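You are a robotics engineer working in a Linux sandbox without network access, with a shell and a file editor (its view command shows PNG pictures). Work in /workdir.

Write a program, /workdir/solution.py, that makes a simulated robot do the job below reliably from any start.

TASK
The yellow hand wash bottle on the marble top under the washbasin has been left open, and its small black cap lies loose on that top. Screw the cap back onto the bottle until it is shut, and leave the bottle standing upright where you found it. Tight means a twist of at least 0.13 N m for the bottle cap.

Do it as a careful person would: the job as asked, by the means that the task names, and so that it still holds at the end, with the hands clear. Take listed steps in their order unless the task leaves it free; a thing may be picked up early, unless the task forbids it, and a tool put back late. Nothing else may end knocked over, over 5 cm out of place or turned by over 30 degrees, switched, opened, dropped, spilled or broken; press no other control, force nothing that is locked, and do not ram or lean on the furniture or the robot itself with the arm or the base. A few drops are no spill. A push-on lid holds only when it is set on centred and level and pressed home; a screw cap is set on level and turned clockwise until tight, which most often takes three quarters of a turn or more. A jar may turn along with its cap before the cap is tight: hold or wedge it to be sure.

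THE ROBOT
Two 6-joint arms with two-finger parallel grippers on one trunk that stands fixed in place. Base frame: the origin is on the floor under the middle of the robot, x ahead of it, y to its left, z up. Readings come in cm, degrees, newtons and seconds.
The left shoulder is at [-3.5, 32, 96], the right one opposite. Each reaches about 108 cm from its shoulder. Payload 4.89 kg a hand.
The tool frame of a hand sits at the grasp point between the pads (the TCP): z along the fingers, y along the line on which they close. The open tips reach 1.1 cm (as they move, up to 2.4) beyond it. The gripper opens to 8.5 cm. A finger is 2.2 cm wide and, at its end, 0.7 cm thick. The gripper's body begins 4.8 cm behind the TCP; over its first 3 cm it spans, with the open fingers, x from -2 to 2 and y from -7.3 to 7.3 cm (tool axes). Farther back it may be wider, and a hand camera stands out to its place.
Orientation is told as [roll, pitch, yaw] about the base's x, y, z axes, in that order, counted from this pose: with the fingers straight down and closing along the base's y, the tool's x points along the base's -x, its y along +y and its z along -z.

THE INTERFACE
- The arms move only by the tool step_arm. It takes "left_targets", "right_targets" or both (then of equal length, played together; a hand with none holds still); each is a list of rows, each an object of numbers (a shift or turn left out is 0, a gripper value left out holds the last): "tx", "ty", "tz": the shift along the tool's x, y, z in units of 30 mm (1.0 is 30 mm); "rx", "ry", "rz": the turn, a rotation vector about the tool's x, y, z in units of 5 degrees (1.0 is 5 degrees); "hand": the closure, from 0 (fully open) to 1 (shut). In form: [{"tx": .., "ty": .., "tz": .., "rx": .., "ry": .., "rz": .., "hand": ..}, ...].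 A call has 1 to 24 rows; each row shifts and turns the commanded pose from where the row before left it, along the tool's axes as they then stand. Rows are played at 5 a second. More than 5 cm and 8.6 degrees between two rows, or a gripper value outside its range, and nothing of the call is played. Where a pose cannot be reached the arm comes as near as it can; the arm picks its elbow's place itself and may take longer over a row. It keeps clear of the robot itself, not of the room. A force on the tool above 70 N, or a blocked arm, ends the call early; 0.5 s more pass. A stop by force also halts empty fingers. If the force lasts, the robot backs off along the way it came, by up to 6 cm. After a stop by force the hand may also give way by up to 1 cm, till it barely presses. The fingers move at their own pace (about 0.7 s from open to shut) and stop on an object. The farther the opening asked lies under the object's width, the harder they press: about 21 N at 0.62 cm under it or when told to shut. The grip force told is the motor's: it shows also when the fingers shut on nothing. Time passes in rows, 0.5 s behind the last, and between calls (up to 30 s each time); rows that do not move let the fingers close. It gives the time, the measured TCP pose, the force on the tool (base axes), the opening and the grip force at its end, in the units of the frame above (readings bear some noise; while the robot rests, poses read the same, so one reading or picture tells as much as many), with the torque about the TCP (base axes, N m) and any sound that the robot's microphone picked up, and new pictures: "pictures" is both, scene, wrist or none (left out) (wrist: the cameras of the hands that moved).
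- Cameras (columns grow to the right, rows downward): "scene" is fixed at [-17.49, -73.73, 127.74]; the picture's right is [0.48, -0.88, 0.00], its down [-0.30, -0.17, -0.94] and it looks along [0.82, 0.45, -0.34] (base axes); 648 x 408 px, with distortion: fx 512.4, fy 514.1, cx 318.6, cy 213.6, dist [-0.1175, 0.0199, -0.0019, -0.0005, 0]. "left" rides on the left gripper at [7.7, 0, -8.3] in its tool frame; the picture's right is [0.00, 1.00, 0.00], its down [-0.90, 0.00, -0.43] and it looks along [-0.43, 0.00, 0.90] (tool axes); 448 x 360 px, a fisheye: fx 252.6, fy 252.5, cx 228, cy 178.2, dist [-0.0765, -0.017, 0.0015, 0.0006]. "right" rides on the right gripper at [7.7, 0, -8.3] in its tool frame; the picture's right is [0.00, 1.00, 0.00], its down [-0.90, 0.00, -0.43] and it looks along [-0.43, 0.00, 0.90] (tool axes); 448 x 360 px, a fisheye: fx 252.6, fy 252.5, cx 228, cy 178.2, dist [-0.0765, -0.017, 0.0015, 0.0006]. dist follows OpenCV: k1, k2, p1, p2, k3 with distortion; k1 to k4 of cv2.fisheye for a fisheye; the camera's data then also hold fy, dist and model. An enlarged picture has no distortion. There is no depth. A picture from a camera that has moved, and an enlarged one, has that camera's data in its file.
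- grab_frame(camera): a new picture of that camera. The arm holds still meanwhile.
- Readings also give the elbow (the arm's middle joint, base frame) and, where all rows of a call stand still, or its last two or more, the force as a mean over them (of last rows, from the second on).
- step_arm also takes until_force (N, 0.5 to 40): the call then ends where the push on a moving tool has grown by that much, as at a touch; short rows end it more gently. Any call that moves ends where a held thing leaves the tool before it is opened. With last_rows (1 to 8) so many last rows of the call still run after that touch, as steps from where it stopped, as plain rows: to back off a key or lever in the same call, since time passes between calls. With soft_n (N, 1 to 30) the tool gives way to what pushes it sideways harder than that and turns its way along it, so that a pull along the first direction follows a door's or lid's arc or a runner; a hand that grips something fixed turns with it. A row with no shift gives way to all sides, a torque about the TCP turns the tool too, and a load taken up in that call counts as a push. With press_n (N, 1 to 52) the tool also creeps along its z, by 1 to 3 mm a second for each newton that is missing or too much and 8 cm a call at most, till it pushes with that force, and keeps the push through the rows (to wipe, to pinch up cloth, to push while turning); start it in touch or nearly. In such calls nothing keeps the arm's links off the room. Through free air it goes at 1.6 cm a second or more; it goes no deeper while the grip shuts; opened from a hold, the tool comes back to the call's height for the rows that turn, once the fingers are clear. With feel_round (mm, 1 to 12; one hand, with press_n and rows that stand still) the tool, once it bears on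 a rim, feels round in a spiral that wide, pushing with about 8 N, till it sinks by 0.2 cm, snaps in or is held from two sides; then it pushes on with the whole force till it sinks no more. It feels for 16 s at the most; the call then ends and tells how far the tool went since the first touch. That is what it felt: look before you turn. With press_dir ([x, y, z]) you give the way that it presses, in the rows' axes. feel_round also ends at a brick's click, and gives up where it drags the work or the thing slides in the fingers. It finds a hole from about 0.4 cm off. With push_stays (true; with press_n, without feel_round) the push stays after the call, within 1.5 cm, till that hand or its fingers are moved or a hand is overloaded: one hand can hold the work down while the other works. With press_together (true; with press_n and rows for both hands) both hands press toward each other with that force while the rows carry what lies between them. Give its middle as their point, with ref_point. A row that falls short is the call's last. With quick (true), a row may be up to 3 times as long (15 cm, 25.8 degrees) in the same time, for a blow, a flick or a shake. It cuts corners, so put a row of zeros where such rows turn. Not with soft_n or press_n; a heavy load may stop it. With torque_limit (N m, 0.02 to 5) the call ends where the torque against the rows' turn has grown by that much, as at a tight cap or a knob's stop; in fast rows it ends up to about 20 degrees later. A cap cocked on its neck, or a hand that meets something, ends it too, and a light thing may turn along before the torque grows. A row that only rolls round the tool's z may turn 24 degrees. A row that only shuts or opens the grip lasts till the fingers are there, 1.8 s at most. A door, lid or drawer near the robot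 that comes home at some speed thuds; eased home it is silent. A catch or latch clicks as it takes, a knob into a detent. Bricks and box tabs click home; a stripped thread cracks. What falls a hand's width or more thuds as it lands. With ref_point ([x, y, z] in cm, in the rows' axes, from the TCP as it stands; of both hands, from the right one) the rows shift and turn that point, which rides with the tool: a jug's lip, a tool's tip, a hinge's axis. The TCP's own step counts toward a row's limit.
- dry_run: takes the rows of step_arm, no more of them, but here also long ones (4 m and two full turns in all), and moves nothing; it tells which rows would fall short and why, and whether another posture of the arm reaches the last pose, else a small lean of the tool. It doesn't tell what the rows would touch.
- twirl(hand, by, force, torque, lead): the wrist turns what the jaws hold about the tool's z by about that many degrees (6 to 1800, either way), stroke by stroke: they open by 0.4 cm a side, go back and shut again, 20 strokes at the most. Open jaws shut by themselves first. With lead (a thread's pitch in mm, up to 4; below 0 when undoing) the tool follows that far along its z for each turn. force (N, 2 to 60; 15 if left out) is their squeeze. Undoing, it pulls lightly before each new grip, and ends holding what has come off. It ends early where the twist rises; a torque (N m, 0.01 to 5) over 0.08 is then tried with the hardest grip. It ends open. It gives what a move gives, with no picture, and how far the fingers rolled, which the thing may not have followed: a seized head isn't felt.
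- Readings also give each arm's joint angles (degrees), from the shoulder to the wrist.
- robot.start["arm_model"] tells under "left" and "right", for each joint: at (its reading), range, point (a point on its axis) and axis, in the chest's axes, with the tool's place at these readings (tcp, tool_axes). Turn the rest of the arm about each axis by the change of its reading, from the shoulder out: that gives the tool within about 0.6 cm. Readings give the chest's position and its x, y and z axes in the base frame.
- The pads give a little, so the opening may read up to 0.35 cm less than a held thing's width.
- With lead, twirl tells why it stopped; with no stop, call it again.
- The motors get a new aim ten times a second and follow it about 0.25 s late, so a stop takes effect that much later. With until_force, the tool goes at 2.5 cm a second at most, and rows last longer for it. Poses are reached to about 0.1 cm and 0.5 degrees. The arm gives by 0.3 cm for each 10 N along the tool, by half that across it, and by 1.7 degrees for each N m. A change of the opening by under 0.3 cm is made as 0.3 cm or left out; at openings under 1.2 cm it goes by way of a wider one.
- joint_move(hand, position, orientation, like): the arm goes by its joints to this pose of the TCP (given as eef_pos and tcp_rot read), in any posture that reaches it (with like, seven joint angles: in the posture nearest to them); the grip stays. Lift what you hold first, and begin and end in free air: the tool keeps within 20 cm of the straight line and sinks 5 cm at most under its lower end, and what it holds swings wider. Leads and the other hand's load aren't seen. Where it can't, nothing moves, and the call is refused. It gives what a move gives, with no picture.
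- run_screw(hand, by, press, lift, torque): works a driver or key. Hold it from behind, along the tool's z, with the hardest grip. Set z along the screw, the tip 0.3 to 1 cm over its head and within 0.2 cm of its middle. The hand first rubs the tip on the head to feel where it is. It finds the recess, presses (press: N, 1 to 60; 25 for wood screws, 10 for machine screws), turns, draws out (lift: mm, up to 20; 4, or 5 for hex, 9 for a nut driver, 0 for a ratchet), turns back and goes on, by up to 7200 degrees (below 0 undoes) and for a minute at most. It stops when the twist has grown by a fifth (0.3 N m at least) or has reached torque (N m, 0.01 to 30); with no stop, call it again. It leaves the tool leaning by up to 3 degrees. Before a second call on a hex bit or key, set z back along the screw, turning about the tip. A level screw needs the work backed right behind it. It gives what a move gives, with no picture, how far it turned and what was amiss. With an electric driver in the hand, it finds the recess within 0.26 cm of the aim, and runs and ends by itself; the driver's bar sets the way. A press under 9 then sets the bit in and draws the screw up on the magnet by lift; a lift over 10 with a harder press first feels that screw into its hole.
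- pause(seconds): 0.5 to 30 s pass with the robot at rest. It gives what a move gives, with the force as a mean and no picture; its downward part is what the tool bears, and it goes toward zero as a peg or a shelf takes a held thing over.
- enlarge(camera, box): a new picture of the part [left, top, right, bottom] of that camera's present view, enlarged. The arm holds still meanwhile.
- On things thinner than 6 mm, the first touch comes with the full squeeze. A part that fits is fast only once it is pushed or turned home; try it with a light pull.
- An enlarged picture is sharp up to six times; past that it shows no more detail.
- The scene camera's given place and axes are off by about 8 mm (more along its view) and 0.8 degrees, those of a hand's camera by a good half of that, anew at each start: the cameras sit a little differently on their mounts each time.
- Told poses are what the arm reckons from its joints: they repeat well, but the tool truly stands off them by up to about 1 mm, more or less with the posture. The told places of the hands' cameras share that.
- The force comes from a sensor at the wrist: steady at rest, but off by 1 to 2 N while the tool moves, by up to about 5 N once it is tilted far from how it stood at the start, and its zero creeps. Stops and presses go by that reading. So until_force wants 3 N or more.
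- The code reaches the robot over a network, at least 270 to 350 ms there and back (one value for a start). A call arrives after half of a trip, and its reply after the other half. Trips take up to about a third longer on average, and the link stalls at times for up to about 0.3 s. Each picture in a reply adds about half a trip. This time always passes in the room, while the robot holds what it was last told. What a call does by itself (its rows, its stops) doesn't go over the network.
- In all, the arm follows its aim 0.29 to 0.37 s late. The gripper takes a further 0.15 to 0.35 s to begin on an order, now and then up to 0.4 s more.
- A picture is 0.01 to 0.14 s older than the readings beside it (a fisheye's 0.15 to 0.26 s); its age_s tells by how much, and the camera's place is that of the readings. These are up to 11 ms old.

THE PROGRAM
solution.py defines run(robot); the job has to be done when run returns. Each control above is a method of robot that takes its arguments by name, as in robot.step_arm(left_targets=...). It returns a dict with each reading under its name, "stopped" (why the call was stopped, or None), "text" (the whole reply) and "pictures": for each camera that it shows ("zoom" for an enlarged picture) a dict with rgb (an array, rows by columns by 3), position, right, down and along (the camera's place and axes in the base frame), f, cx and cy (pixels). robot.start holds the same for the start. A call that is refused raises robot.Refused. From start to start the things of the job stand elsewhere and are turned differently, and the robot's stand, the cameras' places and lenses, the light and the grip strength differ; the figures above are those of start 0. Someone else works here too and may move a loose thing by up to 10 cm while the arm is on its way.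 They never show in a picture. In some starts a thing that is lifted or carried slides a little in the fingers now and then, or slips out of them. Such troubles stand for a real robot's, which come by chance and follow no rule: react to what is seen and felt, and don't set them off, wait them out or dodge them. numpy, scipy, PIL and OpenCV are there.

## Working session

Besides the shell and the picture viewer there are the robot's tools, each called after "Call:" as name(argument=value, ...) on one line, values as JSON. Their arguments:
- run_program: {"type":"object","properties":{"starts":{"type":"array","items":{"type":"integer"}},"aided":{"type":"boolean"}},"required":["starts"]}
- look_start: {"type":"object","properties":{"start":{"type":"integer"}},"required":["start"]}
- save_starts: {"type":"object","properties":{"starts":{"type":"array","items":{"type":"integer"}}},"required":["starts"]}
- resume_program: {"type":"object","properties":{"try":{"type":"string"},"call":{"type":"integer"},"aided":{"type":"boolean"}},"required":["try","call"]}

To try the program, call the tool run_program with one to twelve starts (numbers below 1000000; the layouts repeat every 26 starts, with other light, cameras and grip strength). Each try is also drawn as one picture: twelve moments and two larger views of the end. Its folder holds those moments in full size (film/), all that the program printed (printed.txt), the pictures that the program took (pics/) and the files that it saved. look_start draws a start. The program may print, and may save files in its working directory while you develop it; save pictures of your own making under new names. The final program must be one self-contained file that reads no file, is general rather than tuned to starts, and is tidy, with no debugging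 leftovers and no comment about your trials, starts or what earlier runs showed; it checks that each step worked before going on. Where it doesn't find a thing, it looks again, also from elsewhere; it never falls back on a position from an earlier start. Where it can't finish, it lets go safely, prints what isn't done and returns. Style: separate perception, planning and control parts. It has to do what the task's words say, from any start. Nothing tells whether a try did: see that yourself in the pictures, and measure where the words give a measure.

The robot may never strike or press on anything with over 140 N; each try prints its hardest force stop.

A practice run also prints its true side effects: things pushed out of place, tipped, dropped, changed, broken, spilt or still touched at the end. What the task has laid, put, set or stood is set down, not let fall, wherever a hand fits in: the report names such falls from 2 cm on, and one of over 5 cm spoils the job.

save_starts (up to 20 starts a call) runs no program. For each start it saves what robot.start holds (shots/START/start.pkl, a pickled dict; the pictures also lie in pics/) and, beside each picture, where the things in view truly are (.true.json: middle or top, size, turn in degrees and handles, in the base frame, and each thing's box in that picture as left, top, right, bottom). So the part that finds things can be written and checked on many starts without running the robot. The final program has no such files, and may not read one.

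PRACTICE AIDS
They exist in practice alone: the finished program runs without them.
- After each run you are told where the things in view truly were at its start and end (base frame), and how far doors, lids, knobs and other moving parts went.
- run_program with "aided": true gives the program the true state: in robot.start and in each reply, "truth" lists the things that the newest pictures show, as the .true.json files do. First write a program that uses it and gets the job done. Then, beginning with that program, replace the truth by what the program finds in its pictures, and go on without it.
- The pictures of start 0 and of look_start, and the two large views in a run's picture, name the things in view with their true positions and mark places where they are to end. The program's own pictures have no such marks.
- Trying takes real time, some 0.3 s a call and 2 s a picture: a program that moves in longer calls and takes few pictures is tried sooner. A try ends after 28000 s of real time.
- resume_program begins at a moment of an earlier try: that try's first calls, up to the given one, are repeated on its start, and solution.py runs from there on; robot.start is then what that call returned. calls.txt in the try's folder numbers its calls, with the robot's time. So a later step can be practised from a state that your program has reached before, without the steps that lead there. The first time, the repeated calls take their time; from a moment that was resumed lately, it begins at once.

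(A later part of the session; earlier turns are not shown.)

View /workdir/dev/b.png

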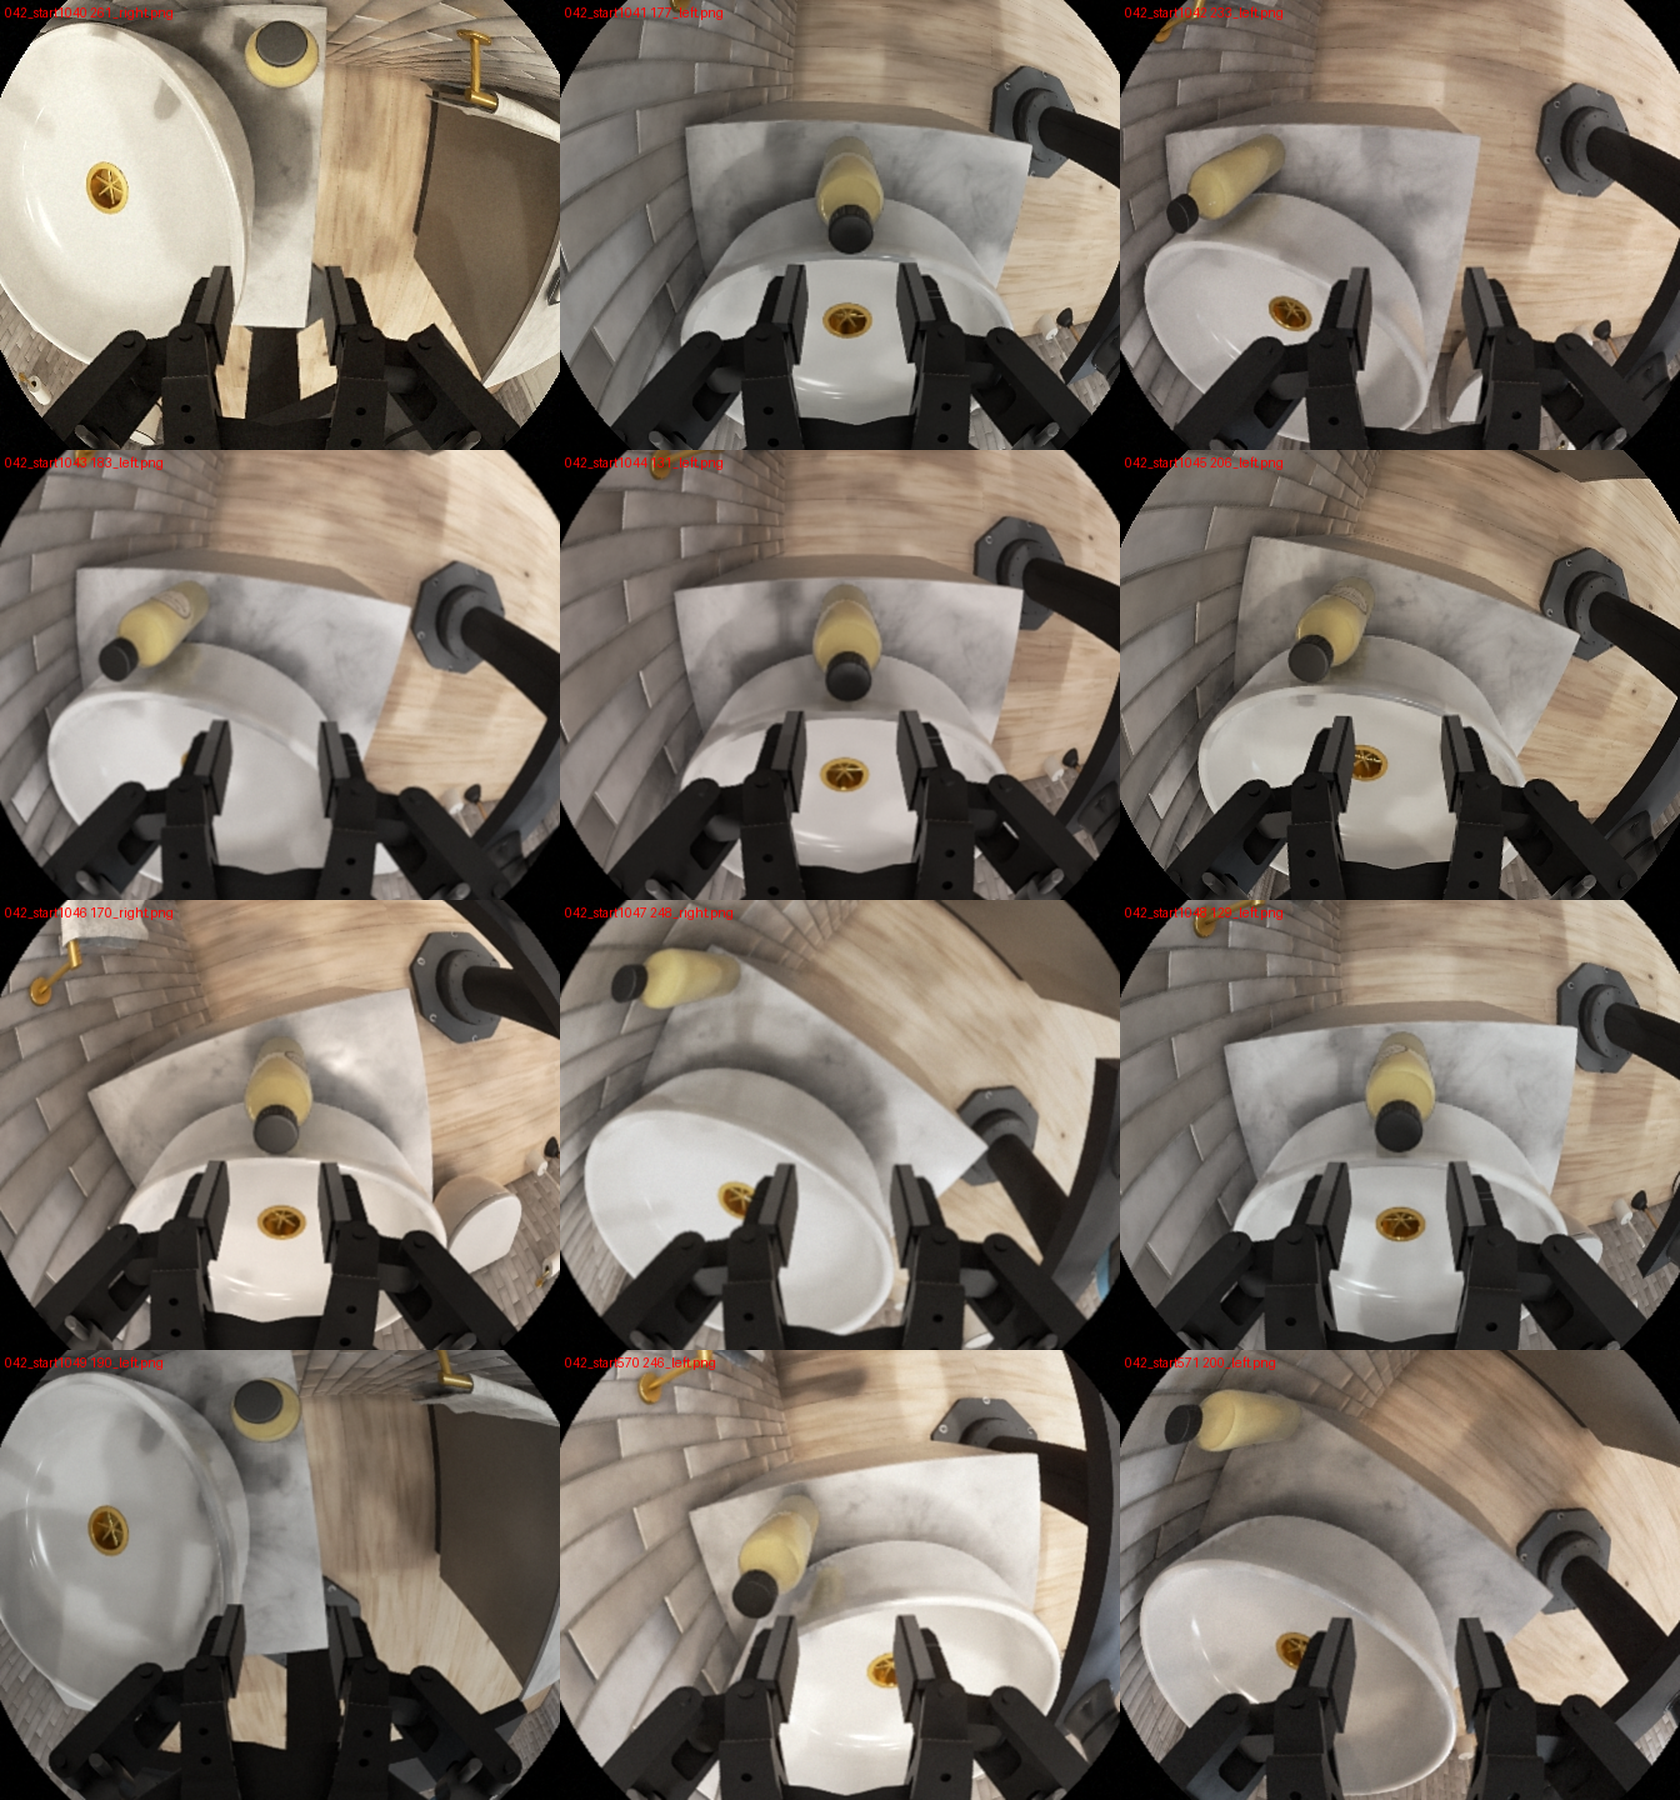

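```bash
cd /workdir && ls runs/039_start528 && for d in runs/039_* runs/040_* runs/042_*; do echo "== $d"; cat $d/printed.txt | cut -c1-170; done
```

```text
calls.txt
film
film.png
pics
printed.txt
solution.py
== runs/039_start520
Setback: the right hand did not arrive (stopped in row 18 (right hand): the held thing left the tool; the commanded pose is now the measured one).
Setback: the cap is not to be seen on the top.
Not done: the cap is not on the bottle.
== runs/039_start521
The cap is tight at 0.24 N m.
The bottle is shut and stands at its place.
== runs/039_start522
The cap is tight at 0.23 N m.
The bottle is shut and stands at its place.
== runs/039_start523
The cap is tight at 0.23 N m.
The bottle is shut and stands at its place.
== runs/039_start524
The cap is tight at 0.24 N m.
The bottle is shut and stands at its place.
== runs/039_start525
The cap is tight at 0.23 N m.
The bottle is shut and stands at its place.
== runs/039_start526
The cap is tight at 0.24 N m.
The bottle is shut and stands at its place.
== runs/039_start527
The cap is tight at 0.23 N m.
The bottle is shut and stands at its place.
== runs/039_start528
Setback: the left hand did not arrive (stopped in row 15 (left hand): the held thing left the tool; the commanded pose is now the measured one).
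Setback: the left hand did not arrive (stopped in row 16 (left hand): the held thing left the tool; the commanded pose is now the measured one).
The cap is tight at 0.24 N m.
The bottle is shut and stands at its place.
== runs/039_start529
The cap is tight at 0.24 N m.
The bottle is shut and stands at its place.
== runs/039_start530
The cap is tight at 0.26 N m.
The bottle is shut and stands at its place.
== runs/039_start531
The cap is tight at 0.25 N m.
The bottle is shut and stands at its place.
== runs/040_start532
The cap is tight at 0.22 N m.
The bottle is shut and stands at its place.
== runs/040_start533
The cap is tight at 0.24 N m.
The bottle is shut and stands at its place.
== runs/040_start534
The cap is tight at 0.23 N m.
The bottle is shut and stands at its place.
== runs/040_start535
The cap is tight at 0.24 N m.
The bottle is shut and stands at its place.
== runs/040_start536
The cap is tight at 0.24 N m.
The bottle is shut and stands at its place.
== runs/040_start537
The cap is tight at 0.23 N m.
The bottle is shut and stands at its place.
== runs/040_start538
The cap is tight at 0.23 N m.
The bottle is shut and stands at its place.
== runs/040_start539
The cap is tight at 0.24 N m.
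The bottle is shut and stands at its place.
== runs/040_start540
The cap is tight at 0.24 N m.
The bottle is shut and stands at its place.
== runs/040_start541
The cap is tight at 0.21 N m.
The bottle is shut and stands at its place.
== runs/040_start542
The cap is tight at 0.24 N m.
The bottle is shut and stands at its place.
== runs/040_start543
The cap is tight at 0.24 N m.
The bottle is shut and stands at its place.
== runs/042_start1040
The cap is tight at 0.24 N m.
The bottle is shut and stands at its place.
== runs/042_start1041
The cap is tight at 0.25 N m.
The bottle is shut and stands at its place.
== runs/042_start1042
Setback: the bottle slid down in the fingers.
Setback: the bottle slid down in the fingers.
The cap is tight at 0.22 N m.
The bottle is shut and stands at its place.
== runs/042_start1043
The cap is tight at 0.25 N m.
The bottle is shut and stands at its place.
== runs/042_start1044
The cap is tight at 0.24 N m.
The bottle is shut and stands at its place.
== runs/042_start1045
The cap is tight at 0.23 N m.
The bottle is shut and stands at its place.
== runs/042_start1046
The cap is tight at 0.23 N m.
The bottle is shut and stands at its place.
== runs/042_start1047
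The cap is tight at 0.22 N m.
The bottle is shut and stands at its place.
== runs/042_start1048
The cap is tight at 0.24 N m.
The bottle is shut and stands at its place.
== runs/042_start1049
The cap is tight at 0.25 N m.
The bottle is shut and stands at its place.
== runs/042_start570
Setback: the bottle slid down in the fingers.
Setback: the bottle slid down in the fingers.
The cap is tight at 0.25 N m.
The bottle is shut and stands at its place.
== runs/042_start571
The cap is tight at 0.23 N m.
The bottle is shut and stands at its place.
```

```bash
cd /workdir && python -m py_compile solution.py && grep -n -i -E "open\(|pickle|truth|imwrite|\.save\(|start [0-9]+|trial" solution.py; wc -l solution.py; sed -n 1,30p solution.py
```

```text
1857 solution.py
"""Screw the loose black cap back onto the yellow hand wash bottle.

One hand (the capper) picks the cap up and screws it on from above, the other (the holder)
grips the bottle's body against the twist. Where the bottle stands too close to the wall or
too far away for that, it is carried along the marble top and put back afterwards.

Units are cm, degrees, N and N m. A pose is [x, y, z, lean_x, lean_y, yaw] in the base frame:
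the fingers point down, are turned by yaw and are then tilted by the rotation vector lean.
"""
import copy
from dataclasses import dataclass

import cv2
import numpy as np
from scipy import ndimage
from scipy.optimize import least_squares
from scipy.signal import fftconvolve
from scipy.spatial.transform import Rotation

# ======================================================================================
# Sizes of things
# ======================================================================================

CAP_RADIUS = 1.205
CAP_HEIGHT = 1.43
CAP_DROP = 0.83           # how far the cap sinks over the neck before its thread bears
THREAD_PITCH = 0.3
BOTTLE_RADIUS = 2.4
LIQUID_RADIUS = 2.3       # inside the clear wall
BOTTLE_HEIGHT = 16.8
```

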